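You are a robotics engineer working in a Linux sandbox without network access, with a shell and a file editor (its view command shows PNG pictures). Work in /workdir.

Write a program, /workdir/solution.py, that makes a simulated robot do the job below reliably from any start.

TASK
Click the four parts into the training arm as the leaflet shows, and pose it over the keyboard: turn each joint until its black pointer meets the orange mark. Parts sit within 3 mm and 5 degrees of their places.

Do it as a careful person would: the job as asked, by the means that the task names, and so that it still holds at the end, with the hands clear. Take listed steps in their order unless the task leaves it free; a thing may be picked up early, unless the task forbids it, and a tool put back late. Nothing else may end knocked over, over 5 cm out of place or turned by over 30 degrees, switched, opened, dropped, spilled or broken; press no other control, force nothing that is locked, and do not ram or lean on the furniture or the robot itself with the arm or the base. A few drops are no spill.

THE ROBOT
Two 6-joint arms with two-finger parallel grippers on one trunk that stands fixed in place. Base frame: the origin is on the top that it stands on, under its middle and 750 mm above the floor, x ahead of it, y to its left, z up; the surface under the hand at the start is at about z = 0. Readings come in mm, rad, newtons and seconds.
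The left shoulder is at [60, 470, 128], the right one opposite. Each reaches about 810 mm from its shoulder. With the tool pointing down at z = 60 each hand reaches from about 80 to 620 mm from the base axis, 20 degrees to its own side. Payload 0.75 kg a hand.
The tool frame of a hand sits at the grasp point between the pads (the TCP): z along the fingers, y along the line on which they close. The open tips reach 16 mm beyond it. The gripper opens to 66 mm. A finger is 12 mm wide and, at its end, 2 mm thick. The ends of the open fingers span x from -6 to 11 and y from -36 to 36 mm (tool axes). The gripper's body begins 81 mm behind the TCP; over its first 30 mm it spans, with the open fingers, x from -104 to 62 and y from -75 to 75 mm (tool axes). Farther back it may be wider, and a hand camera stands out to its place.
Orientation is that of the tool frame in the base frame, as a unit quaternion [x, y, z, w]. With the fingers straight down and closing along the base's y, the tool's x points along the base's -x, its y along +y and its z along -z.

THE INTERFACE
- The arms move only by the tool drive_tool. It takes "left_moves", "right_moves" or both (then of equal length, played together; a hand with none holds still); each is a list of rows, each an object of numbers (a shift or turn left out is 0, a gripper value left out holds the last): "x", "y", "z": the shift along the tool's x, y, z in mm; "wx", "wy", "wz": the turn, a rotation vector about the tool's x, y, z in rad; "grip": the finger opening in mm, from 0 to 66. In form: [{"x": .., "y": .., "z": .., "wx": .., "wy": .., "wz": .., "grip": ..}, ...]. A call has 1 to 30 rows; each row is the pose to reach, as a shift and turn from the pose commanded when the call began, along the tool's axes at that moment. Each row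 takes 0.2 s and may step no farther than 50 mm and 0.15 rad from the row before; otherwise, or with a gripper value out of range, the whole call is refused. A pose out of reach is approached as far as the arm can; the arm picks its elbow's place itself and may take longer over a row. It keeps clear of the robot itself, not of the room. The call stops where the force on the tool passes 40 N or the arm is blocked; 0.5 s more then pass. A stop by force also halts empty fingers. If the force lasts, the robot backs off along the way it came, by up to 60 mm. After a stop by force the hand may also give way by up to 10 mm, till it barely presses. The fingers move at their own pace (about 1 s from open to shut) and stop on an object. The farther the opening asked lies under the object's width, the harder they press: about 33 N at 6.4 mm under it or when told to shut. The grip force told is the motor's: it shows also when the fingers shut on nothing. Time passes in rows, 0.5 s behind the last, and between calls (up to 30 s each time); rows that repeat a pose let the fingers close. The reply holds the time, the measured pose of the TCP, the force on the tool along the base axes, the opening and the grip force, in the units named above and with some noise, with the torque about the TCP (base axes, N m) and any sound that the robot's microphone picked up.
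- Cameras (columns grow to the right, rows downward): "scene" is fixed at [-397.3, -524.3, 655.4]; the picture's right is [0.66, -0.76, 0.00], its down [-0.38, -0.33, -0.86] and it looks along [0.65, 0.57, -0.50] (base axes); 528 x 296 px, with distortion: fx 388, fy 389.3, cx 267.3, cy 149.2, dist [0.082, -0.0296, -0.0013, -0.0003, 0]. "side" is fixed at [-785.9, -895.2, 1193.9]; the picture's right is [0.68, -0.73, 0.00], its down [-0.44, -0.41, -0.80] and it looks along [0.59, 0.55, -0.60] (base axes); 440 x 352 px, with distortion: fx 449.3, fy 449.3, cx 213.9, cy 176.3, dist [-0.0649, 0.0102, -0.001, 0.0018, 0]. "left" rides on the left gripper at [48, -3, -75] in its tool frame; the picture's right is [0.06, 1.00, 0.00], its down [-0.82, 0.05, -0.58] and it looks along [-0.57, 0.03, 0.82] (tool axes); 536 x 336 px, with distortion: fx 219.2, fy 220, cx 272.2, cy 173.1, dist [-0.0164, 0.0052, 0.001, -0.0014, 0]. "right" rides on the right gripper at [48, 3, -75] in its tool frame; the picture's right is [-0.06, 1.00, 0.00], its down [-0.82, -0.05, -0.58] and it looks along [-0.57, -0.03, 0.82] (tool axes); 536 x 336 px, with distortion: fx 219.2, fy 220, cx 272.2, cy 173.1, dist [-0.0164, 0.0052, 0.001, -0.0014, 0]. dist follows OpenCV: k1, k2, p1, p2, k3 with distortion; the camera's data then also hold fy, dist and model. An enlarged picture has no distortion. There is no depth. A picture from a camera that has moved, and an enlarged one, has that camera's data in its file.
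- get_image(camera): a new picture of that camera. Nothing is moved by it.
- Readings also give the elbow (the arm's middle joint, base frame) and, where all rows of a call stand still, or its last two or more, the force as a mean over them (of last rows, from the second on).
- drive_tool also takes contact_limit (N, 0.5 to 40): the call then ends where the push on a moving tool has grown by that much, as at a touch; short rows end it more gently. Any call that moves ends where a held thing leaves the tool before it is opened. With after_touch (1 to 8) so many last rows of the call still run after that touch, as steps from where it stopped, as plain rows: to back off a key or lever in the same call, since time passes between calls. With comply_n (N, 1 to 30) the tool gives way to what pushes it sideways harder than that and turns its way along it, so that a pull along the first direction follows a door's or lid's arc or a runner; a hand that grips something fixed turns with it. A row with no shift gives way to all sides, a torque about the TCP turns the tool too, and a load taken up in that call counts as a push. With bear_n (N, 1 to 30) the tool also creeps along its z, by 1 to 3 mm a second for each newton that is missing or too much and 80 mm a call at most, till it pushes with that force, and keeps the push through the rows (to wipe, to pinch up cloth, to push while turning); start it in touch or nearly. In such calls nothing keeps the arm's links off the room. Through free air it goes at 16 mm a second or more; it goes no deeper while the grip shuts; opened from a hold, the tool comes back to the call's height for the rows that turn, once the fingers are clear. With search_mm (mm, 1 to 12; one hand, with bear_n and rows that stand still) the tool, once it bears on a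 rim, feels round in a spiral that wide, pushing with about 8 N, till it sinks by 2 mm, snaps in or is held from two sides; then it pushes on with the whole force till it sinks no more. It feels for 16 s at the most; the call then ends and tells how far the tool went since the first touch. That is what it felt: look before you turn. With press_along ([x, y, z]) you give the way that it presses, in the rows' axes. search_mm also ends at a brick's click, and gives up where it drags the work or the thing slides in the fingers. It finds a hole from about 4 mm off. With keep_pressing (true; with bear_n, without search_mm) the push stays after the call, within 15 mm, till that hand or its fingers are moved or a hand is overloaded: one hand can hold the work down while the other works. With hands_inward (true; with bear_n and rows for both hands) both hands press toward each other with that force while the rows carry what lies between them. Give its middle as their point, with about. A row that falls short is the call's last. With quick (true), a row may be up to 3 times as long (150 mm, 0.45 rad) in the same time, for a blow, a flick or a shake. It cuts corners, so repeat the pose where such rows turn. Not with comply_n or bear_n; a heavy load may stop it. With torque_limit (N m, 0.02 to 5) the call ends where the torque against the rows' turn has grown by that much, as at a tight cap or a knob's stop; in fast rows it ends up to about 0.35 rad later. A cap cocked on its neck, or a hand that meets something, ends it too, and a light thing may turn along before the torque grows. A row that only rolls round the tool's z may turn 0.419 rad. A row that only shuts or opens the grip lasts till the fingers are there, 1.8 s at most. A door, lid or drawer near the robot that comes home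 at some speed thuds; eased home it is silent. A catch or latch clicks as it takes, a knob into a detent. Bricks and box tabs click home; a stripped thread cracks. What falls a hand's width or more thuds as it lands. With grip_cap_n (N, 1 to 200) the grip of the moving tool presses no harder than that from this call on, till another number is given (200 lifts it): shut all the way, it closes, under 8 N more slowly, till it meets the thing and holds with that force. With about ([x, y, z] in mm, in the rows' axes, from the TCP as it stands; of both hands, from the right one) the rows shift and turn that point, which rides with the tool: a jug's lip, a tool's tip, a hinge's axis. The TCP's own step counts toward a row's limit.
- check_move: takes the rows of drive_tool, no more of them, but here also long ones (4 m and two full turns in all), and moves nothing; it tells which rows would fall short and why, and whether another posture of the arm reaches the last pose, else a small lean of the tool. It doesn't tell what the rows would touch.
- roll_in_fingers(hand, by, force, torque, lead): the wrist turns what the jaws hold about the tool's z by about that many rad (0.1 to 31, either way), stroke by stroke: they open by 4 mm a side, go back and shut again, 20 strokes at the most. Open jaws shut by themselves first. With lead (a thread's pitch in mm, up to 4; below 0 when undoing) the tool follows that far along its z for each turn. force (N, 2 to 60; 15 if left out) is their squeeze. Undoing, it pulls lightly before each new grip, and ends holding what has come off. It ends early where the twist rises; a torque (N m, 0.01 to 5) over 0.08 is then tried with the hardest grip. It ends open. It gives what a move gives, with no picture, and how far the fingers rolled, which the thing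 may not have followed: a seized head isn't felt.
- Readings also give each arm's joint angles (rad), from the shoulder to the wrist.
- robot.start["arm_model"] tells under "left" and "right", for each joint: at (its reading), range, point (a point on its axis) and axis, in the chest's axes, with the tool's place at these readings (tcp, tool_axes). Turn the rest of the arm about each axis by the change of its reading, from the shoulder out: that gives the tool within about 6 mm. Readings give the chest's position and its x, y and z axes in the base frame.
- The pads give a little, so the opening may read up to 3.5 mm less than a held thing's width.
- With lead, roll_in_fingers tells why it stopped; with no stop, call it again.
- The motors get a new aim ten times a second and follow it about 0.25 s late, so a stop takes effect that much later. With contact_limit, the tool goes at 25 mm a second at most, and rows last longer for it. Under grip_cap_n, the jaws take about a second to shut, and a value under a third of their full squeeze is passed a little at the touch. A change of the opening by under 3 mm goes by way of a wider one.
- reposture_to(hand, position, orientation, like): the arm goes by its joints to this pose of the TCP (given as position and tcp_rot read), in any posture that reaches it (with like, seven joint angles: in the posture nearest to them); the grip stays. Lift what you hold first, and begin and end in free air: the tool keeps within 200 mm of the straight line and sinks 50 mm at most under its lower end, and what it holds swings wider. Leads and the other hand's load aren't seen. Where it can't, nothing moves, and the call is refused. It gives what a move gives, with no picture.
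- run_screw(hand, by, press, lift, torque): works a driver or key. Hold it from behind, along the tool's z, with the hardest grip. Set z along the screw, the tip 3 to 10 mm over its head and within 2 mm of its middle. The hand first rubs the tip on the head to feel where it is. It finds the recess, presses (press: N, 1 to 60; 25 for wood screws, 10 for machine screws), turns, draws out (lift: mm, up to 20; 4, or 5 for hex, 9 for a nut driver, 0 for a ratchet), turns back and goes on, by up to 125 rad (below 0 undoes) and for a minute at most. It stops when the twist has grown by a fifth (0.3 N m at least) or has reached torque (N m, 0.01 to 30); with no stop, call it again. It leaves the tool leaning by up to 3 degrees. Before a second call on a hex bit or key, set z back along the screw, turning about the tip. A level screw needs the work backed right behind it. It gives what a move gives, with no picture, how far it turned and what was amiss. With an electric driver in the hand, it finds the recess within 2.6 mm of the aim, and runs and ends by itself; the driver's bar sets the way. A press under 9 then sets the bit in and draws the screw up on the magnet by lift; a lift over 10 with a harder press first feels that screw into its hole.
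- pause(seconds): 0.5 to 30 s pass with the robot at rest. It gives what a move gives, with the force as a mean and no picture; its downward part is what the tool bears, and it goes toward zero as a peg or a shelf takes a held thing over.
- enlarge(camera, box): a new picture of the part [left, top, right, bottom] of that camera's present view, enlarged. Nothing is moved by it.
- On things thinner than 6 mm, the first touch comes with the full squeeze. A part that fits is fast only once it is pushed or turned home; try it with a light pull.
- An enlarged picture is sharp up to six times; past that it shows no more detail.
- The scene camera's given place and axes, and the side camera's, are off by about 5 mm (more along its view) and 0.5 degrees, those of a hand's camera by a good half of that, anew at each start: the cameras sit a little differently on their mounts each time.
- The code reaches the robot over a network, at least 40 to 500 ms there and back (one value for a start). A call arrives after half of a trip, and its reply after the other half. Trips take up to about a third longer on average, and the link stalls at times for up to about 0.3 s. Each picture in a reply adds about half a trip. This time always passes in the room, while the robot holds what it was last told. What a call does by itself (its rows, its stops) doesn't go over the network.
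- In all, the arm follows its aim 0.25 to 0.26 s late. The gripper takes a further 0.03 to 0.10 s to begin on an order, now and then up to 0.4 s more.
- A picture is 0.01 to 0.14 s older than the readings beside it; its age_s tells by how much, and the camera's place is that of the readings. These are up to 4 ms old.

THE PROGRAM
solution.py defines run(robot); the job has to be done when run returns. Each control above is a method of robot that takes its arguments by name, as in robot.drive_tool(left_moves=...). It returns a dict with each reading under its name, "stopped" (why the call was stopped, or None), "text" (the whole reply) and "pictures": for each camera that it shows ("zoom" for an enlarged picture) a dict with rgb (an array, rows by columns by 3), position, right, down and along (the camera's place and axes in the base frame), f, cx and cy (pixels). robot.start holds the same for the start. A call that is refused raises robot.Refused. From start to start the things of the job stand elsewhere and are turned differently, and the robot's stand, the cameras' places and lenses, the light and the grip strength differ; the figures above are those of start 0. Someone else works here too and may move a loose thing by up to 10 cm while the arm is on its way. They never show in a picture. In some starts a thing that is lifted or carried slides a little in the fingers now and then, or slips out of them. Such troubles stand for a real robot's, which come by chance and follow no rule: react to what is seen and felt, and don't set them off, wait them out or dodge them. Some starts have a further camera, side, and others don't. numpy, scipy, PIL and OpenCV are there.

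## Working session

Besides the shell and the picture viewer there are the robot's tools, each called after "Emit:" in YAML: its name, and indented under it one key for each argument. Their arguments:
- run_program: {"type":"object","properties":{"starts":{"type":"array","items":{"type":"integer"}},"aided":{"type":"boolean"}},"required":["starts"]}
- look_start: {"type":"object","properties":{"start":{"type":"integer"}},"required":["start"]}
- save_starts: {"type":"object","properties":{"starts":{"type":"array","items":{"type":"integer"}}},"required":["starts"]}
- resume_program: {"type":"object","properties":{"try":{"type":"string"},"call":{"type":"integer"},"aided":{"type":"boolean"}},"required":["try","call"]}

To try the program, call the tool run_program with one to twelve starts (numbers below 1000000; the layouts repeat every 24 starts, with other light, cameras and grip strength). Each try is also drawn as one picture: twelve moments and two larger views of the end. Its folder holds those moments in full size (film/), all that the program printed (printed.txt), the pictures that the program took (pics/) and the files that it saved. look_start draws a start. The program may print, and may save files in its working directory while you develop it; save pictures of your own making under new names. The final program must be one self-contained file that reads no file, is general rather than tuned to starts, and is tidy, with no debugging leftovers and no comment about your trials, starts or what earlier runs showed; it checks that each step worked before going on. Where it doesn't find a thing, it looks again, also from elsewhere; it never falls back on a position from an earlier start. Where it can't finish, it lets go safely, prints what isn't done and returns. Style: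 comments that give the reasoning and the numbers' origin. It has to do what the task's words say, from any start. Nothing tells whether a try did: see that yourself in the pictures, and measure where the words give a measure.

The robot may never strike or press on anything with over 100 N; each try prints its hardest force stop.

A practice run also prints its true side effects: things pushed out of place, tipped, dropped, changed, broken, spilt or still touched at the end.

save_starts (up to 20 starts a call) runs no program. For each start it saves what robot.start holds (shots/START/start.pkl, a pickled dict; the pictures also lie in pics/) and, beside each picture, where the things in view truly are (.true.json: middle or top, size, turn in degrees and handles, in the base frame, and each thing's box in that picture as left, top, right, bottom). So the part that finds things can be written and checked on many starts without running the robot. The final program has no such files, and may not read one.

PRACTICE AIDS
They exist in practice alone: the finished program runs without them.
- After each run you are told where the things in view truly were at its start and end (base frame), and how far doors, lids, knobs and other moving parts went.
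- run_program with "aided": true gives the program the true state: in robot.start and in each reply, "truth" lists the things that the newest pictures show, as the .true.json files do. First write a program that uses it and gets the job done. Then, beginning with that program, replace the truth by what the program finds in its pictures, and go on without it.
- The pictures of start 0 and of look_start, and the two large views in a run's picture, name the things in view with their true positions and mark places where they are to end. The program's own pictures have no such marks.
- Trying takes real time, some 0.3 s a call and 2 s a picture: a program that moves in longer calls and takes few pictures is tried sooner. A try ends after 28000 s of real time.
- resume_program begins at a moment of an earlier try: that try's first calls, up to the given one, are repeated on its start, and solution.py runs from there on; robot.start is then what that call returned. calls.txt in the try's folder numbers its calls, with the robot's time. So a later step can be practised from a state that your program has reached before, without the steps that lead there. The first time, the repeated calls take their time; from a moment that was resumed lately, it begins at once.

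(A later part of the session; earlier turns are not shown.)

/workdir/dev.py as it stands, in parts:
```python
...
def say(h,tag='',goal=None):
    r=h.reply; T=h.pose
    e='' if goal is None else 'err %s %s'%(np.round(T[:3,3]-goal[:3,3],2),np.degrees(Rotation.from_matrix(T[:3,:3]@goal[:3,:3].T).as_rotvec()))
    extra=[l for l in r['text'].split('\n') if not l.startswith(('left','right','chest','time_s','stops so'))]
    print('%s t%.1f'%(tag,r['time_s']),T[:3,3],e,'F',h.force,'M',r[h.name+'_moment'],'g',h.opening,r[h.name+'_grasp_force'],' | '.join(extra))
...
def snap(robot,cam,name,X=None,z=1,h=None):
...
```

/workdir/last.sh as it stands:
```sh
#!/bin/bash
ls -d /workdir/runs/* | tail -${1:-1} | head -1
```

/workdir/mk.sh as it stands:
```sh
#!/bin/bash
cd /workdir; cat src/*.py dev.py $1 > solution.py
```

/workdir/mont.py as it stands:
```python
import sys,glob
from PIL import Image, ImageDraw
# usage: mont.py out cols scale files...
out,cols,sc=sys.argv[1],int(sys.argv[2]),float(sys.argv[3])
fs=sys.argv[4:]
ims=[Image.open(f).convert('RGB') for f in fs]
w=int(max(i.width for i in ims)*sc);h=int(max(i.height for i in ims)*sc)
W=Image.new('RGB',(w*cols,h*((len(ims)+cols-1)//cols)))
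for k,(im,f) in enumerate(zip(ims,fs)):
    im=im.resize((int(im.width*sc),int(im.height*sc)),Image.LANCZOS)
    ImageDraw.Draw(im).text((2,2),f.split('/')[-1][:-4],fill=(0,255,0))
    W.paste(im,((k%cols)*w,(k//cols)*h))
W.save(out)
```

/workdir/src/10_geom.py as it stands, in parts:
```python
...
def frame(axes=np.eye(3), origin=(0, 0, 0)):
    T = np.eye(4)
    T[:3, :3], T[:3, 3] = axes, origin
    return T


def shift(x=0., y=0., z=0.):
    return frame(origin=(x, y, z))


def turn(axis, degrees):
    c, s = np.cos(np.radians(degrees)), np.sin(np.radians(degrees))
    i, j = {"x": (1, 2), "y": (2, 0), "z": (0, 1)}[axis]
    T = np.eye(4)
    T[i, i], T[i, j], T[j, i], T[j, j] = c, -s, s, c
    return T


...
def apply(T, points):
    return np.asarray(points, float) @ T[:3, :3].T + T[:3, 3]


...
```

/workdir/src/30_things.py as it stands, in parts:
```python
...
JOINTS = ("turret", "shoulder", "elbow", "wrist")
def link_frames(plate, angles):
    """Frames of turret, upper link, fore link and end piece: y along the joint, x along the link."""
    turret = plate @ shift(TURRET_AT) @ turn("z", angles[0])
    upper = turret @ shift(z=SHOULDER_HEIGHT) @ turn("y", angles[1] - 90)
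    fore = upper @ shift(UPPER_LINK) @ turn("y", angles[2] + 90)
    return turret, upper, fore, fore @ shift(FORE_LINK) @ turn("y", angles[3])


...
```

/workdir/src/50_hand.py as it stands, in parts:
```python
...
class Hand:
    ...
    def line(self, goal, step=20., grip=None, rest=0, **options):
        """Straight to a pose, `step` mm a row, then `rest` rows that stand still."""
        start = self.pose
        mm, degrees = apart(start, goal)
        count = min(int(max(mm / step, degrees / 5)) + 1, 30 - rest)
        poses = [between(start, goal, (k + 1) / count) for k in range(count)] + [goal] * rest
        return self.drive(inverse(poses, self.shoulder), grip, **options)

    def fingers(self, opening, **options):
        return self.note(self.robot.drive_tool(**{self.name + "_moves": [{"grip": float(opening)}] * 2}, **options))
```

Emit:
run_program:
  starts: [0]
  aided: true

```text
start 0: the program ran to its end; ended at 158 s after 124 calls; force stops 0; side effects: none; picture: runs/016_start0/film.png
truly, at the start (base frame, mm): battery pack middle [152.0, -51.0, 18.0], turned -7.0 degrees; radio receiver middle [282.0, 144.0, 25.0], turned 177.0 degrees; signal lamp middle [366.0, 90.0, 16.0], turned 40.0 degrees; stylus middle [307.0, 53.0, 63.0], turned 2.0 degrees; usb stick middle [372.0, -192.0, 154.0], turned -177.0 degrees; training arm elbow middle [192.0, 274.0, 166.0], turned to 45.0 degrees (shut -75.0, open 45.0); training arm wrist middle [192.0, 348.0, 145.0], turned to -45.0 degrees (shut -75.0, open 75.0); training arm shoulder middle [192.0, 210.0, 196.0], turned to 0.0 degrees (shut -30.0, open 75.0); left mouse button middle [322.0, -44.0, 23.0], slid to -0.0 (shut 0.0, open 1.0); scroll wheel middle [325.0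, -59.0, 22.0], turned to -0.0 degrees (shut 0.0, open 360.0); right mouse button middle [318.0, -73.0, 23.0], slid to -0.0 (shut 0.0, open 1.0); disc tray middle [451.0, -214.0, 262.0], slid to 0.0 (shut 0.0, open 130.0); mouse middle [295.0, -55.0, 18.0], turned -98.0 degrees; keypad point key middle [469.0, 21.0, 20.0], slid to -0.0 (shut 0.0, open 4.0); keypad enter key middle [479.0, 2.0, 21.0], slid to -0.0 (shut 0.0, open 4.0); keypad zero key middle [468.0, 49.0, 20.0], slid to -0.0 (shut 0.0, open 4.0)
truly, at the end (base frame, mm): battery pack middle [152.0, -51.0, 18.0], turned -7.0 degrees; radio receiver middle [282.0, 144.0, 25.0], turned 177.0 degrees; signal lamp middle [366.0, 90.0, 16.0], turned 40.0 degrees; stylus middle [307.0, 53.0, 63.0], turned 2.0 degrees; training arm wrist middle [463.0, 281.0, 121.0], turned to -44.8 degrees (shut -75.0, open 75.0); training arm elbow middle [389.0, 262.0, 113.0], turned to -44.8 degrees (shut -75.0, open 45.0); letter h key middle [501.0, 283.0, 23.0], slid to -0.0 (shut 0.0, open 4.0); letter b key middle [481.0, 292.0, 22.0], slid to -0.0 (shut 0.0, open 4.0); letter n key middle [482.0, 273.0, 22.0], slid to -0.0 (shut 0.0, open 4.0); letter g key middle [500.0, 302.0, 23.0], slid to -0.0 (shut 0.0, open 4.0); letter j key middle [501.0, 264.0, 23.0], slid to -0.0 (shut 0.0, open 4.0); letter y key middle [520.0, 289.0, 24.0], slid to -0.0 (shut 0.0, open 4.0); letter u key middle [520.0, 270.0, 24.0], slid to -0.0 (shut 0.0, open 4.0); letter v key middle [481.0, 311.0, 22.0], slid to -0.0 (shut 0.0, open 4.0); space key middle [462.0, 290.0, 20.0], slid to -0.0 (shut 0.0, open 4.0); letter m key middle [482.0, 254.0, 22.0], slid to -0.0 (shut 0.0, open 4.0)
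truly, parts that move: training arm elbow turns from -75 (shut) to 45 (open) degrees: 45 at the start, -45 to 45 on the way, -44.8 at the end; training arm wrist turns from -75 (shut) to 75 (open) degrees: -45 at the start, -45.4 to -44.8 on the way, -44.8 at the end; training arm shoulder turns from -30 (shut) to 75 (open) degrees: 0 at the start, -0.8 to 60.3 on the way, 59.6 at the end; left mouse button slides from 0 (shut) to 1 (open) mm: -0 at the start, -0 to -0 on the way, -0 at the end; scroll wheel turns from 0 (shut) to 360 (open) degrees: -0 at the start, -0 to -0 on the way, -0 at the end; right mouse button slides from 0 (shut) to 1 (open) mm: -0 at the start, -0 to -0 on the way, -0 at the end; disc tray slides from 0 (shut) to 130 (open) mm: 0 at the start, 0 to 0 on the way, 0 at the end; keypad point key slides from 0 (shut) to 4 (open) mm: -0 at the start, -0 to -0 on the way, -0 at the end
```

```bash
cd /workdir && d=$(./last.sh); grep . $d/printed.txt | cut -c1-230; python3 mont.py v/a.png 3 1 $d/g*.png $d/end.png
```

```text
gripped t18.0 [190.7 212.7 230.4] err [-1.1  0.9  0.4] [ 0.1  0.6 -0. ] F [-0.1 -2.7  0.1] M [0.22, -0.08, 0.0] g 40.4 32.8 
[90.0, 0.1, 45.0, -45.0]
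85 [86.0, 0.1, 45.0, -45.0] t19.6 [190.9 212.6 230.4] err [-1.   0.8  0.4] [-0.   0.6  0.9] F [-2.2 -1.5  0.4] M [-0.01, -0.3, 0.2] g 40.4 33.3 
80 [80.9, 0.0, 45.0, -45.0] t20.8 [190.9 212.6 230.4] err [-0.9  0.7  0.5] [0.  0.6 0.8] F [-2.1 -2.1 -0.5] M [-0.06, -0.35, 0.11] g 40.4 33.2 
75 [75.7, 0.0, 45.0, -45.0] t22.0 [191.  212.5 230.4] err [-0.8  0.7  0.4] [0.2 0.6 0.7] F [-2.5 -0.8  0.3] M [-0.1, -0.31, -0.01] g 40.4 32.8 heard: click
70 [71.0, 0.0, 45.0, -45.0] t23.2 [191.1 212.4 230.4] err [-0.8  0.6  0.4] [0.2 0.6 1. ] F [-0.2 -3.3  0.7] M [0.18, 0.02, 0.22] g 40.4 32.9 
65 [65.8, 0.2, 45.0, -45.0] t24.4 [191.3 212.7 230.4] err [-0.6  0.8  0.4] [0.1 0.8 0.8] F [ 0.9 -3.1  1.4] M [0.11, 0.24, 0.06] g 40.4 32.9 
60 [60.7, 0.2, 45.0, -44.9] t25.6 [191.4 212.6 230.5] err [-0.4  0.8  0.5] [0.1 0.7 0.8] F [-1.3 -1.8  0.6] M [-0.16, -0.13, -0.05] g 40.4 32.7 heard: click
55 [56.0, 0.2, 45.0, -44.9] t26.8 [191.7 212.6 230.5] err [-0.1  0.8  0.5] [0.1 0.7 1.1] F [-0.7 -1.5  0.3] M [-0.01, -0.07, 0.2] g 40.4 33.4 
50 [50.6, 0.3, 45.0, -44.9] t28.0 [192.1 212.8 230.4] err [0.2 0.9 0.4] [0.1 0.8 0.7] F [ 0.4 -3.8  2.9] M [0.3, 0.38, 0.04] g 40.4 33.6 
45 [45.5, 0.3, 45.0, -44.9] t29.2 [192.2 212.8 230.4] err [0.4 1.  0.4] [0.1 0.9 0.5] F [ 1.1 -2.9  3.5] M [0.46, 0.5, 0.06] g 40.4 33.0 heard: click
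40 [40.8, 0.4, 45.0, -44.9] t30.4 [192.3 212.8 230.3] err [0.5 1.  0.3] [-0.3  0.9  0.7] F [ 1.1 -5.4  4.8] M [0.54, 0.45, 0.18] g 40.4 32.2 
35 [36.0, 0.4, 45.0, -44.9] t31.5 [192.3 212.6 230.3] err [0.5 0.8 0.3] [-0.3  0.5  1. ] F [ 0.9 -4.6  3.7] M [0.35, 0.47, 0.06] g 40.4 33.1 
30 [30.4, 0.4, 45.0, -44.9] t32.7 [192.3 212.6 230.2] err [0.4 0.7 0.2] [-0.4  0.4  0.4] F [ 1.  -5.8  3.3] M [0.62, 0.48, 0.03] g 40.3 32.6 heard: click
25 [26.4, 0.4, 45.0, -44.9] t33.9 [192.5 212.5 230.2] err [0.7 0.6 0.2] [-0.4  0.6  1.3] F [ 0.2 -2.4  1.9] M [-0.05, 0.04, 0.22] g 40.3 32.6 
20 [20.8, 0.4, 45.0, -44.9] t35.1 [192.5 212.4 230.2] err [0.7 0.6 0.2] [-0.4  0.4  0.6] F [ 1.2 -5.3  2.3] M [0.28, 0.19, 0.08] g 40.5 32.5 
15 [15.6, 0.4, 45.0, -44.9] t36.3 [192.5 212.2 230.1] err [0.7 0.3 0.1] [-0.4  0.3  0.5] F [ 0.9 -4.8  0.3] M [0.04, 0.05, 0.04] g 40.5 32.5 heard: click
relax [15.4, 0.4, 45.0, -44.9] t38.1 [192.5 212.2 230.1]  F [ 1.6 -6.5  2.1] M [0.54, 0.06, 0.04] g 40.5 32.4 
open [15.4, 0.4, 45.0, -44.9] t40.5 [192.  212.1 229.9]  F [ 0.1 -1.3  0.5] M [0.04, -0.03, 0.01] g 66.2 0.0 
away [15.4, 0.4, 45.0, -44.9] t42.0 [183.1 214.4 275.4]  F [ 0.3  0.  -1.9] M [-0.07, 0.01, 0.01] g 66.2 0.1 
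gripped t51.2 [273.9 234.8 141.6] err [-0.   0.2 -3. ] [ 0.2 -0.   0.1] F [ 3.9 -1.1  0.5] M [0.28, 0.07, -0.08] g 40.0 33.3 
[14.9, 0.4, 45.0, -44.9]
40 [14.9, 0.3, 43.0, -45.1] t52.8 [276.4 235.4 145.3] err [-4.3 -1.1 -7. ] [ 0.4  0.7 -0.1] F [ 0.6 -1.9 -3.1] M [-0.08, 0.14, 0.06] g 40.0 33.0 
35 [15.1, 0.2, 38.8, -45.1] t54.0 [282.  237.3 152.3] err [-4.9 -0.9 -8.2] [0.3 0.9 0. ] F [ 0.3 -1.  -4.9] M [-0.47, -0.09, 0.16] g 40.0 32.9 
30 [15.6, 0.0, 33.9, -45.1] t55.2 [287.6 239.4 161. ] err [-4.8 -0.3 -8.3] [0.2 0.7 0.6] F [ 2.6 -2.8 -3.5] M [-0.22, -0.01, 0.23] g 40.0 33.0 
25 [15.6, -0.1, 29.8, -45.2] t56.4 [292.  240.6 168.8] err [-5.2 -0.4 -9.8] [0.1 0.9 0.6] F [ 2.8 -3.1 -4.4] M [-0.11, 0.11, 0.26] g 40.0 32.4 heard: click
20 [15.5, -0.4, 26.3, -45.2] t57.6 [294.9 241.3 176.5] err [ -6.2  -0.9 -11.6] [0.4 1.1 0.3] F [ 2.1 -3.5 -5. ] M [-0.07, 0.0, 0.33] g 40.0 32.6 
15 [15.5, -0.5, 20.9, -45.2] t58.8 [299.4 242.6 187. ] err [ -4.8  -0.4 -11.1] [0.5 0.7 0.4] F [ 2.9 -2.6 -4.3] M [-0.28, -0.08, 0.24] g 40.0 33.0 
10 [15.7, -0.5, 15.6, -45.2] t59.9 [302.4 243.5 198. ] err [ -4.   -0.1 -10.4] [0.4 0.4 0.7] F [ 2.6 -3.1 -3. ] M [-0.32, -0.01, 0.22] g 40.0 32.5 heard: click
5 [15.6, -0.7, 10.8, -45.1] t61.1 [304.4 244.  208.5] err [ -3.4  -0.1 -10.2] [0.5 0.3 0.5] F [ 3.7 -3.5 -3.5] M [-0.08, 0.02, 0.15] g 40.0 33.0 
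0 [15.6, -0.8, 5.3, -45.0] t62.3 [305.7 244.4 220.4] err [-2.6  0.2 -8.8] [0.5 0.1 0.6] F [ 5.2 -4.3 -2.1] M [0.33, 0.16, 0.33] g 40.0 32.9 
-5 [15.7, -0.8, 0.0, -45.0] t63.5 [306.  244.6 231.8] err [-2.   0.5 -7.8] [ 0.4 -0.5  0.7] F [ 3.7 -3.4 -0.8] M [-0.05, 0.03, 0.02] g 40.0 32.5 heard: click
relax [16.5, -0.8, 0.6, -45.0] t65.4 [305.2 246.2 230.6]  F [ 5.1 -3.2  5.1] M [0.14, 0.22, 0.13] g 40.0 33.1 
open [15.2, -0.8, 0.7, -45.1] t67.8 [305.2 246.3 230.5]  F [-0.7  0.3 -0.5] M [0.0, 0.0, 0.01] g 66.4 0.2 
away [15.2, -0.8, 0.7, -45.1] t69.2 [283.9 241.8 268.1]  F [ 0.8  1.4 -1.6] M [0.01, -0.06, -0.02] g 66.4 0.0 
gripped t78.5 [191.1 211.7 225.8] err [ 1.   0.4 -4.2] [ 0.5  0.2 -0. ] F [ 2.  -5.9  0.3] M [0.42, 0.15, 0.1] g 40.2 32.7 
[15.0, -0.8, 0.6, -45.0]
4 [14.4, 2.0, 0.6, -45.0] t80.1 [197.3 213.2 225.6] err [-3.6 -1.2 -4. ] [ 0.2  0.3 -0.9] F [-1.8 -5.9  0.2] M [0.38, -0.04, 0.15] g 40.2 32.4 
9 [14.7, 7.1, 0.6, -45.0] t81.3 [207.9 216.3 224.3] err [-3.9 -1.2 -4. ] [ 0.2  0.6 -0.7] F [-1.9 -5.   0.1] M [0.39, 0.13, 0.09] g 40.2 32.7 
14 [15.0, 12.0, 0.6, -45.0] t82.4 [218.  219.8 222.5] err [-4.5 -0.7 -3.5] [-0.2  1.  -0.4] F [-1.1 -0.8  0.4] M [0.39, 0.09, 0.12] g 40.2 32.6 
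19 [14.9, 15.8, 0.5, -45.0] t83.7 [226. 222. 220.] err [-7.  -1.4 -2.8] [-0.4  1.2 -0.7] F [-4.3 -2.3  0.8] M [0.41, 0.07, 0.27] g 40.2 33.1 heard: click
24 [14.8, 20.5, 0.5, -45.0] t84.8 [235.4 224.  216.4] err [-7.7 -2.2 -2.2] [-0.3  1.4 -0.9] F [-7.   1.4  0.5] M [-0.29, -0.03, -0.02] g 40.2 31.9 
29 [15.1, 26.2, 0.5, -45.0] t86.0 [246.2 227.3 210.9] err [-6.7 -1.7 -2.6] [-0.4  1.5 -0.6] F [-5.7  2.9 -0.3] M [-0.2, -0.03, -0.04] g 40.2 32.8 
34 [14.8, 30.7, 0.5, -45.0] t87.2 [254.7 229.2 205.9] err [-7.5 -2.4 -1.6] [-0.2  1.5 -0.8] F [-6.6  1.   0. ] M [-0.05, -0.15, -0.04] g 40.2 32.8 heard: click
39 [14.7, 35.5, 0.5, -45.0] t88.5 [262.8 231.2 199.9] err [-8.1 -2.9 -0.9] [-0.3  1.7 -0.9] F [-6.   2.7 -0.3] M [-0.13, -0.12, -0.02] g 40.2 32.9 
44 [14.8, 40.9, 0.4, -45.0] t89.7 [271.5 233.9 192.1] err [-7.6 -2.5 -1.1] [-0.4  1.9 -0.8] F [-6.4  1.7 -0.3] M [-0.02, -0.02, -0.02] g 40.2 33.4 
49 [14.6, 45.4, 0.4, -44.9] t90.9 [278.5 235.2 184.8] err [-8.  -3.2 -0.1] [-0.3  2.  -1.1] F [-8.   3.7  0.1] M [-0.11, -0.16, -0.06] g 40.2 32.8 heard: click
54 [14.3, 49.5, 0.4, -44.9] t92.1 [284.2 236.5 178.2] err [-9.1 -3.9  2.2] [-0.2  1.7 -1.2] F [-8.2  2.9 -0.5] M [0.15, 0.09, -0.08] g 40.2 33.3 
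59 [14.4, 55.2, 0.4, -44.9] t93.3 [291.2 238.3 167.9] err [-8.1 -3.8  1.4] [-0.3  1.8 -1.2] F [-7.5  2.6 -0.5] M [0.27, 0.17, -0.05] g 40.2 32.7 
64 [14.2, 60.3, 0.3, -44.9] t94.5 [296.8 239.1 158.2] err [-7.7 -4.4  1.6] [-0.2  1.9 -1.4] F [-8.5  3.2  0.5] M [-0.02, -0.15, -0.14] g 40.2 32.4 heard: click
relax [14.2, 60.3, 0.3, -44.9] t96.4 [296.9 239.  158.1]  F [-2.1  4.   0.2] M [-0.09, -0.24, -0.04] g 40.2 33.0 
open [14.9, 60.3, 0.3, -44.9] t98.4 [297.  239.  158.1]  F [-1.7  0.6 -0.2] M [-0.02, -0.05, 0.03] g 65.9 0.0 
away [14.9, 60.3, 0.3, -44.9] t99.8 [324.1 243.6 199. ]  F [-2.2  1.3 -1.2] M [0.0, -0.06, 0.03] g 65.9 0.1 
gripped t108.7 [356.9 254.2  56.3] err [-1.5  0.3 -3.6] [-0.2  0.3  0. ] F [ 3.4 -0.7 -0.1] M [0.24, 0.16, -0.05] g 40.1 32.6 
[None, 60.3, 0.3, -45.0]
-5 [None, 60.2, -3.0, -45.4] t110.3 [362.7 255.   60.8] err [-4.3 -1.1 -4.6] [-0.4  1.1 -0.3] F [ 1.  -2.  -0.9] M [0.11, 0.25, 0.03] g 40.1 33.0 
-10 [None, None, -8.1, -45.4] t111.5 [371.6 256.9  67.1] err [-3.5 -1.3 -4.6] [-0.2  0.7 -0.5] F [ 1.5 -1.7 -1.5] M [-0.05, 0.14, 0.09] g 40.1 33.0 
-15 [None, None, -13.4, -45.2] t112.7 [379.6 260.4  74.7] err [-3.1  0.2 -4. ] [-0.2  0.6 -0.1] F [ 2.9 -2.7 -1.5] M [0.09, -0.01, 0.04] g 40.1 32.8 
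-20 [None, None, -16.8, -45.3] t113.9 [384.6 261.   80.5] err [-5.1 -0.9 -5.9] [-0.5  1.1 -0.3] F [ 1.3 -1.5 -0.8] M [0.04, 0.26, -0.02] g 40.1 33.4 heard: click
-25 [None, None, -21.4, -45.4] t115.1 [390.8 262.5  88.2] err [-5.1 -1.  -6.4] [-0.4  1.3 -0.3] F [ 2.  -1.4 -2.6] M [-0.31, 0.0, 0.09] g 40.1 32.4 
-30 [None, None, -26.9, -45.3] t116.3 [397.1 265.2  97.9] err [-4.3  0.4 -5.5] [-0.3  0.7 -0.2] F [ 2.8 -2.1 -1.2] M [-0.11, -0.02, 0.1] g 40.1 32.9 
-35 [None, None, -30.7, -45.2] t117.5 [400.9 266.5 106.1] err [-5.3  0.4 -6.5] [-0.1  1.   0.1] F [ 2.8 -1.  -3. ] M [-0.2, 0.16, 0.01] g 40.1 33.5 heard: click
-40 [None, None, -34.3, -45.3] t118.7 [404.5 266.9 114.4] err [-5.7 -0.2 -7.8] [-0.2  1.3 -0. ] F [ 1.9 -1.6 -3.1] M [-0.36, -0.14, -0.08] g 40.1 33.1 
-45 [None, None, -39.7, -45.1] t119.8 [408.1 269.  124.9] err [-5.3  1.1 -7.2] [-0.1  1.   0.1] F [ 4.2 -3.3 -2.5] M [0.41, 0.18, 0.33] g 40.1 32.9 
-50 [None, None, -44.9, -45.0] t121.0 [411.3 269.8 135.6] err [-4.3  1.3 -6.7] [-0.1  1.   0.1] F [ 2.4 -1.6 -2.3] M [0.0, 0.03, -0.06] g 40.1 33.6 heard: click
relax [None, None, -44.9, -45.0] t122.8 [411.1 271.3 134.3]  F [ 5.3 -2.6 -0.9] M [0.51, 0.03, 0.34] g 40.1 33.1 
open [None, None, -44.9, -45.0] t125.3 [411.  271.9 134.4]  F [-1.9  1.3 -0.1] M [-0.05, -0.04, 0.0] g 66.1 0.2 
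away [None, 59.6, -44.9, -45.0] t126.8 [394.3 270.5 174.7]  F [ 0.   0.1 -2.4] M [0.01, -0.08, 0.03] g 66.1 0.0 
gripped t140.8 [476.1 285.7 166.9] err [-0.5  1.8 -2.7] [0.3 0.5 0.2] F [ 1.7 -0.2 -0.1] M [0.16, -0.04, 0.05] g 27.1 32.9 
[None, None, -45.0, -45.0]
-40 [None, None, -45.0, -45.0] t142.5 [476.1 285.  166.7] err [-3.4  0.4  2.9] [0.2 0.4 0.2] F [-0.4 -0.6  1.8] M [0.44, 0.19, -0.02] g 26.6 33.0 
-35 [None, None, -45.0, -45.0] t143.7 [476.9 284.3 164.8] err [-5.  -0.9  7.1] [-0.   0.2  0.1] F [-2.6 -1.5  1. ] M [0.46, 0.21, 0.06] g 26.6 33.3 
-30 [None, None, -45.0, -44.9] t144.9 [478.1 283.  160.3] err [-5.7 -2.8  8.8] [-0.3  0.3 -0.3] F [-5.4  0.2  1.7] M [0.43, 0.25, -0.04] g 26.6 32.5 
-25 [None, None, -45.0, -44.8] t146.1 [479.5 282.2 153.9] err [-5.6 -3.8  8.8] [-0.4  0.1 -0.5] F [-4.9  0.5  2.1] M [0.2, 0.2, -0.08] g 26.4 32.7 
-20 [None, None, -44.9, -44.8] t147.3 [480.9 281.9 147.4] err [-5.  -4.4  8.8] [-0.5 -0.  -0.6] F [-1.6 -1.3  2.4] M [0.28, 0.26, 0.02] g 26.4 32.6 
-15 [None, None, -44.9, -44.8] t148.5 [481.1 282.3 141.3] err [-5.  -4.   9.3] [-0.6 -0.2 -0.5] F [-2.5 -1.4  1.7] M [0.23, 0.19, 0.03] g 26.4 33.0 
-10 [None, None, -44.9, -44.8] t149.8 [481.6 283.  134.3] err [-4.2 -3.2  8.8] [-0.6 -0.2 -0.4] F [-2.  -0.5  2.9] M [0.26, 0.23, 0.02] g 26.4 32.5 
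-5 [None, None, -44.9, -44.8] t151.0 [482.2 283.  128. ] err [-2.8 -3.1  9. ] [-0.4 -0.3 -0.5] F [-1.9 -0.5  1.9] M [0.25, 0.19, -0.01] g 26.4 32.8 
0 [None, None, -44.9, -44.8] t152.2 [482.5 284.2 122. ] err [-1.  -1.5  9.4] [-0.4 -0.4 -0.3] F [-0.8 -0.3  2.4] M [0.27, 0.18, 0.06] g 26.7 32.9 
relax [None, None, -44.8, -44.8] t154.2 [482.5 284.5 121.6]  F [ 3.8 -1.7 -0.3] M [-0.04, -0.11, 0.02] g 26.7 33.2 
open [None, None, -44.8, -44.8] t155.9 [481.5 285.3 121.8]  F [ 1.2 -0.3 -0.3] M [-0.01, -0.03, 0.01] g 65.3 0.0 
away [None, None, -44.8, -44.8] t157.3 [480.  286.  165.3]  F [ 1.4 -0.7 -0.7] M [0.03, -0.02, 0.0] g 65.3 0.2 
```

View /workdir/v/a.png

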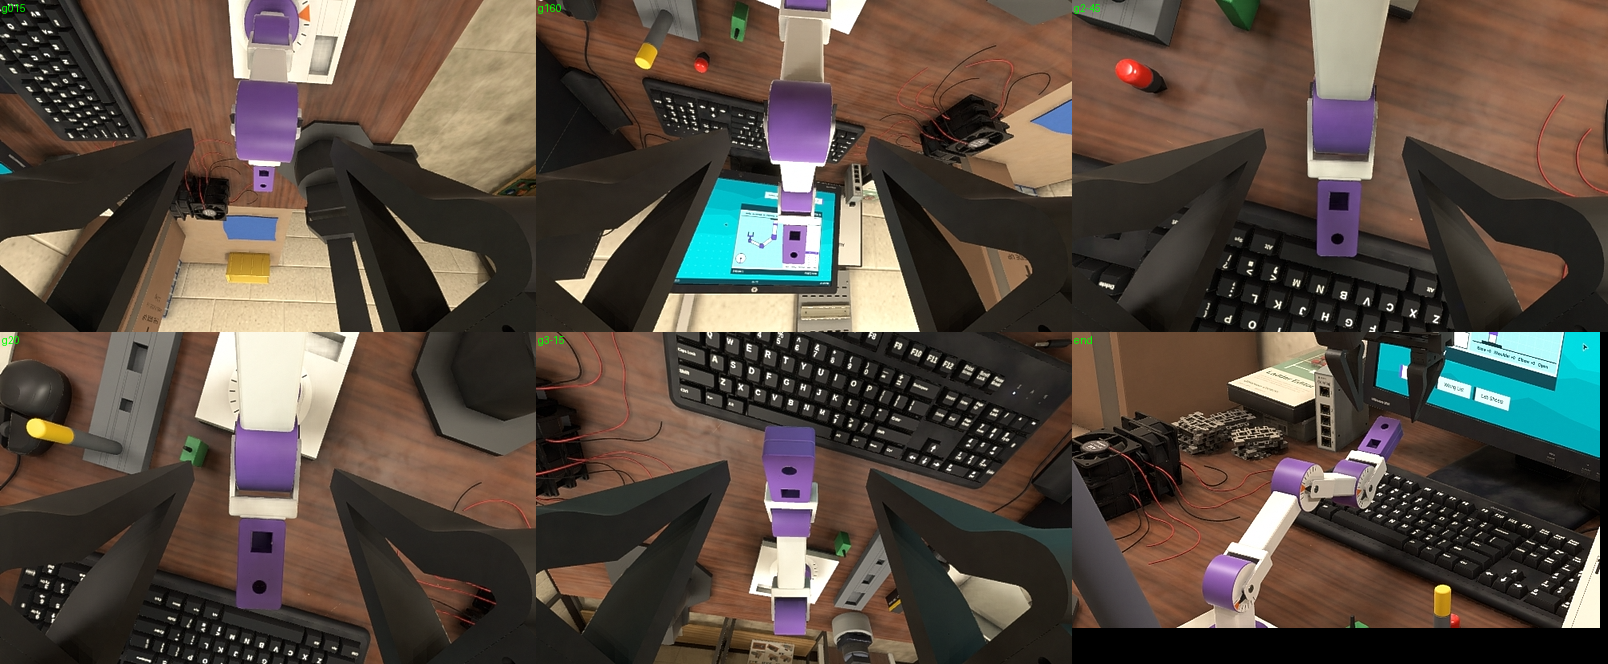

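```bash
cd /workdir && sed -n 104,114p runs/016_start0/calls.txt; cat > e7.py <<'EOF'
def angles(r):
    d={t['name'].split()[-1]:t['now'] for t in r.get('truth') or [] if t['name'].startswith('training arm') and 'now' in t}
    return [d.get(k) for k in JOINTS]
def run(robot):
    L=Hand(robot,'left')
    L.offsets=np.radians([0.38,0.06,0.65,-0.46,0.5,-0.41])
    W=shift(170-.18,210+1.84,0)
    F=link_frames(W,[15,60,-45,-45])
    say(L,'start')
    T=frame(F[0][:3,:3],apply(F[3],[72,0,10]))@turn('y',180)@turn('z',180)@shift(z=-16)
    L.line(shift(z=25)@T); L.fingers(0); L.line(shift(z=10)@T)
    for k in range(16):
        L.line(shift(z=-6)@L.pose)
        say(L,str(angles(robot.get_image(camera='scene'))))
        if k in (4,9,15): snap(robot,'scene','b%d'%k,apply(W,[200,50,130]),3)
    print('\n'*3000)
EOF
./mk.sh e7.py
```

```text
104 136.3 s enlarge
105 137.9 s drive_tool
106 138.9 s drive_tool
107 140.8 s drive_tool
108 141.1 s get_image
109 142.5 s drive_tool
110 143.7 s drive_tool
111 144.9 s drive_tool
112 146.1 s drive_tool
113 147.3 s drive_tool
114 148.5 s drive_tool
```

Emit:
resume_program:
  try: "016_start0"
  call: 123
  aided: true

```text
start 0: the program ran to its end; ended at 185 s after 39 calls; force stops 0; side effects: none; picture: runs/017_start0/film.png
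truly, at the start (base frame, mm): battery pack middle [152.0, -51.0, 18.0], turned -7.0 degrees; radio receiver middle [282.0, 144.0, 25.0], turned 177.0 degrees; signal lamp middle [366.0, 90.0, 16.0], turned 40.0 degrees; stylus middle [307.0, 53.0, 63.0], turned 2.0 degrees; usb stick middle [372.0, -192.0, 154.0], turned -177.0 degrees; training arm elbow middle [192.0, 274.0, 166.0], turned to 45.0 degrees (shut -75.0, open 45.0); training arm wrist middle [192.0, 348.0, 145.0], turned to -45.0 degrees (shut -75.0, open 75.0); training arm shoulder middle [192.0, 210.0, 196.0], turned to 0.0 degrees (shut -30.0, open 75.0); left mouse button middle [322.0, -44.0, 23.0], slid to -0.0 (shut 0.0, open 1.0); scroll wheel middle [325.0, -59.0, 22.0], turned to -0.0 degrees (shut 0.0, open 360.0); right mouse button middle [318.0, -73.0, 23.0], slid to -0.0 (shut 0.0, open 1.0); disc tray middle [451.0, -214.0, 262.0], slid to 0.0 (shut 0.0, open 130.0); mouse middle [295.0, -55.0, 18.0], turned -98.0 degrees; keypad point key middle [469.0, 21.0, 20.0], slid to -0.0 (shut 0.0, open 4.0); keypad enter key middle [479.0, 2.0, 21.0], slid to -0.0 (shut 0.0, open 4.0); keypad zero key middle [468.0, 49.0, 20.0], slid to -0.0 (shut 0.0, open 4.0)
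truly, at the end (base frame, mm): battery pack middle [152.0, -51.0, 18.0], turned -7.0 degrees; radio receiver middle [282.0, 144.0, 25.0], turned 177.0 degrees; signal lamp middle [366.0, 90.0, 16.0], turned 40.0 degrees; stylus middle [307.0, 53.0, 63.0], turned 2.0 degrees; training arm wrist middle [463.0, 282.0, 86.0], turned to -44.8 degrees (shut -75.0, open 75.0); training arm elbow middle [389.0, 262.0, 88.0], turned to -44.6 degrees (shut -75.0, open 45.0); letter b key middle [481.0, 292.0, 22.0], slid to -0.0 (shut 0.0, open 4.0); letter n key middle [482.0, 273.0, 22.0], slid to -0.0 (shut 0.0, open 4.0); space key middle [462.0, 290.0, 20.0], slid to -0.0 (shut 0.0, open 4.0); letter h key middle [501.0, 283.0, 23.0], slid to -0.0 (shut 0.0, open 4.0); letter g key middle [500.0, 302.0, 23.0], slid to -0.0 (shut 0.0, open 4.0); letter j key middle [501.0, 264.0, 23.0], slid to -0.0 (shut 0.0, open 4.0); letter v key middle [481.0, 311.0, 22.0], slid to -0.0 (shut 0.0, open 4.0); letter m key middle [482.0, 254.0, 22.0], slid to -0.0 (shut 0.0, open 4.0); letter y key middle [520.0, 289.0, 24.0], slid to -0.0 (shut 0.0, open 4.0); letter u key middle [520.0, 270.0, 24.0], slid to -0.0 (shut 0.0, open 4.0)
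truly, parts that move: training arm elbow turns from -75 (shut) to 45 (open) degrees: 45 at the start, -44.8 to 45 on the way, -44.6 at the end; training arm wrist turns from -75 (shut) to 75 (open) degrees: -45 at the start, -45.3 to -44.7 on the way, -44.8 at the end; training arm shoulder turns from -30 (shut) to 75 (open) degrees: 0 at the start, -0.9 to 60.2 on the way, 59.6 at the end; left mouse button slides from 0 (shut) to 1 (open) mm: -0 at the start, -0 to -0 on the way, -0 at the end; scroll wheel turns from 0 (shut) to 360 (open) degrees: -0 at the start, -0 to -0 on the way, -0 at the end; right mouse button slides from 0 (shut) to 1 (open) mm: -0 at the start, -0 to -0 on the way, -0 at the end; disc tray slides from 0 (shut) to 130 (open) mm: 0 at the start, 0 to 0 on the way, 0 at the end; keypad point key slides from 0 (shut) to 4 (open) mm: -0 at the start, -0 to -0 on the way, -0 at the end
```

```bash
cd /workdir && d=$(./last.sh); grep . $d/printed.txt | cut -c1-230; python3 mont.py v/a.png 3 1 $d/b*.png
```

```text
start t155.6 [480.  285.8 166.9]  F [-1.5 -0.2 -1.7] M [-0.03, -0.11, 0.06] g 65.8 0.1 taken
[None, None, -44.8, -44.8] t161.0 [470.2 285.  204.2]  F [ 2.2 -1.2  0.8] M [-0.02, 0.03, -0.04] g 0.0 25.5 
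[None, None, -44.8, -44.8] t162.5 [470.8 285.2 199.2]  F [ 3.2 -0.4  1.4] M [0.02, 0.06, -0.01] g 0.0 25.8 
[None, None, -44.8, -44.8] t164.0 [470.2 285.  192.5]  F [ 4.3 -0.7  1.3] M [-0.03, 0.04, -0.01] g 0.0 25.5 
[None, None, -44.8, -44.8] t165.4 [469.6 285.3 186.1]  F [ 3.3 -1.6  1. ] M [0.01, 0.05, -0.03] g 0.0 25.6 
[None, None, -44.8, -44.8] t166.9 [470.7 284.8 182.7]  F [ 2.4 -1.1  1.5] M [0.01, 0.04, -0.04] g 0.0 25.4 
[None, None, -44.8, -44.8] t169.3 [469.9 285.1 175.8]  F [ 3.4 -0.6  0.8] M [0.03, 0.05, -0.04] g 0.0 25.9 
[None, None, -44.8, -44.8] t170.8 [469.9 284.9 170.5]  F [ 3.1 -1.   1.5] M [0.03, 0.06, -0.03] g 0.0 25.3 
[None, None, -44.8, -44.8] t172.2 [470.  284.7 166.1]  F [ 1.4 -0.1  1.1] M [-0.02, 0.03, -0.03] g 0.0 25.7 
[None, None, -44.8, -44.8] t173.6 [469.6 284.9 160.1]  F [-0.1 -1.4  0.9] M [0.02, 0.04, -0.03] g 0.0 26.0 
[None, None, -44.8, -44.8] t175.1 [469.2 284.7 154.9]  F [ 1.6 -0.1  2.2] M [0.03, 0.04, -0.02] g 0.0 26.2 
[None, None, -44.8, -44.8] t177.0 [469.6 284.8 151.4]  F [0.8 0.2 0.8] M [0.0, 0.01, -0.01] g 0.0 25.5 
[None, None, -44.7, -44.8] t178.5 [469.8 284.5 146.4]  F [0.3 0.2 2.4] M [0.02, 0.04, -0.03] g 0.0 25.3 
[None, None, -44.7, -44.8] t180.0 [469.7 284.6 139.9]  F [0.6 0.7 1.2] M [0.02, 0.02, -0.04] g 0.0 25.5 
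[None, None, -44.7, -44.8] t181.5 [468.7 284.8 133.7]  F [0.6 0.5 0.6] M [0.01, 0.1, -0.04] g 0.0 26.0 
[None, None, -44.6, -44.8] t182.9 [470.2 284.3 127.6]  F [ 0.8 -0.4  2.4] M [-0.01, 0.05, -0.03] g 0.0 25.6 heard: click
[None, None, -44.6, -44.8] t184.3 [469.4 284.6 121.3]  F [ 0.6 -0.2  1.4] M [-0.03, 0.06, 0.0] g 0.0 26.2 
```

View /workdir/v/a.png

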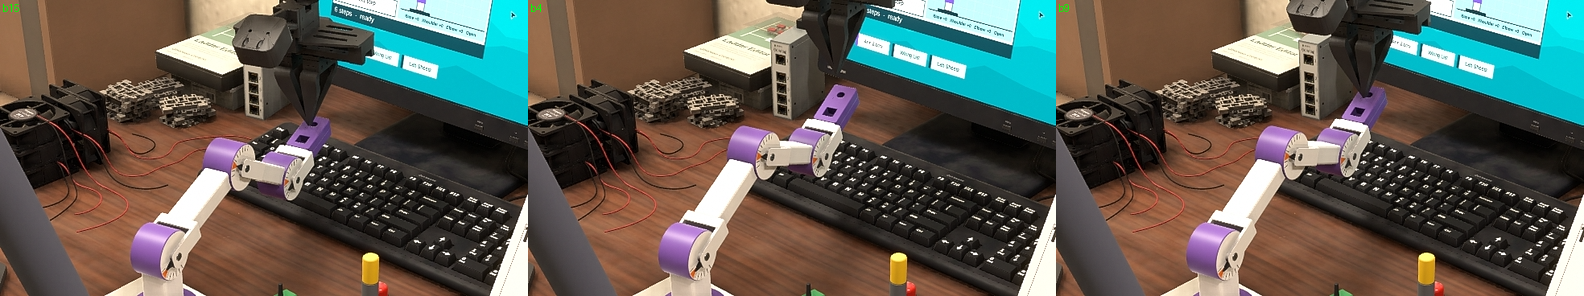

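View /workdir/runs/017_start0/film.png

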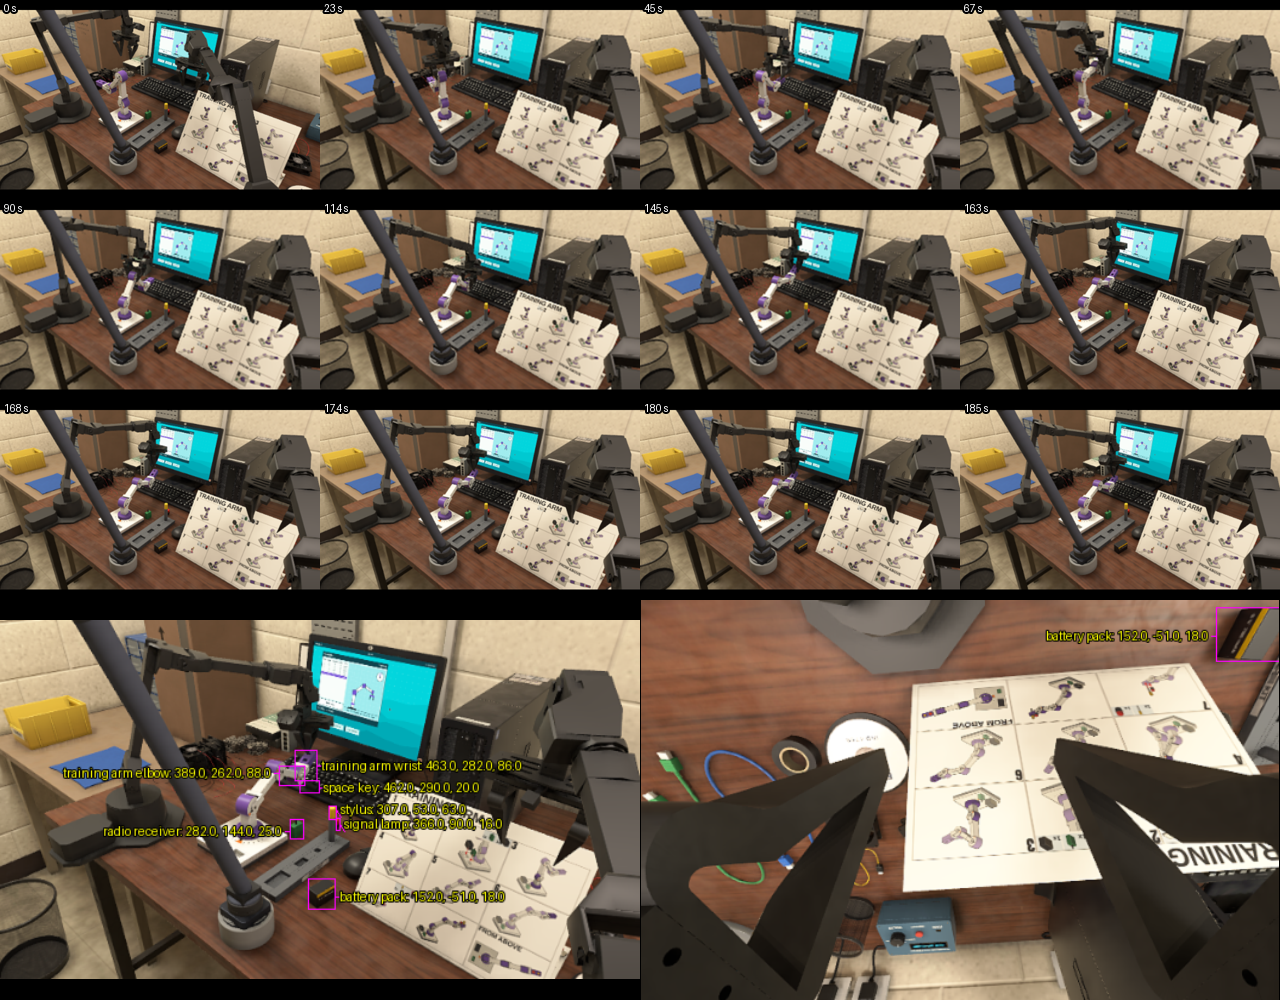

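```bash
cd /workdir && ls runs/009_start0/*.png | tr '\n' ' '; python3 mont.py v/a.png 3 1 $(ls runs/009_start0/*.png | grep -v film | head -15)
```

```text
runs/009_start0/f00.png runs/009_start0/f15.png runs/009_start0/f30.png runs/009_start0/f50.png runs/009_start0/f66.png runs/009_start0/film.png runs/009_start0/gc.png runs/009_start0/gd.png runs/009_start0/gxa.png runs/009_start0/gxb.png runs/009_start0/gya.png runs/009_start0/gyb.png runs/009_start0/h0.png runs/009_start0/h0w.png runs/009_start0/lamp.png runs/009_start0/radio.png runs/009_start0/sbat.png runs/009_start0/slamp.png runs/009_start0/sradio.png runs/009_start0/sty.png 
```

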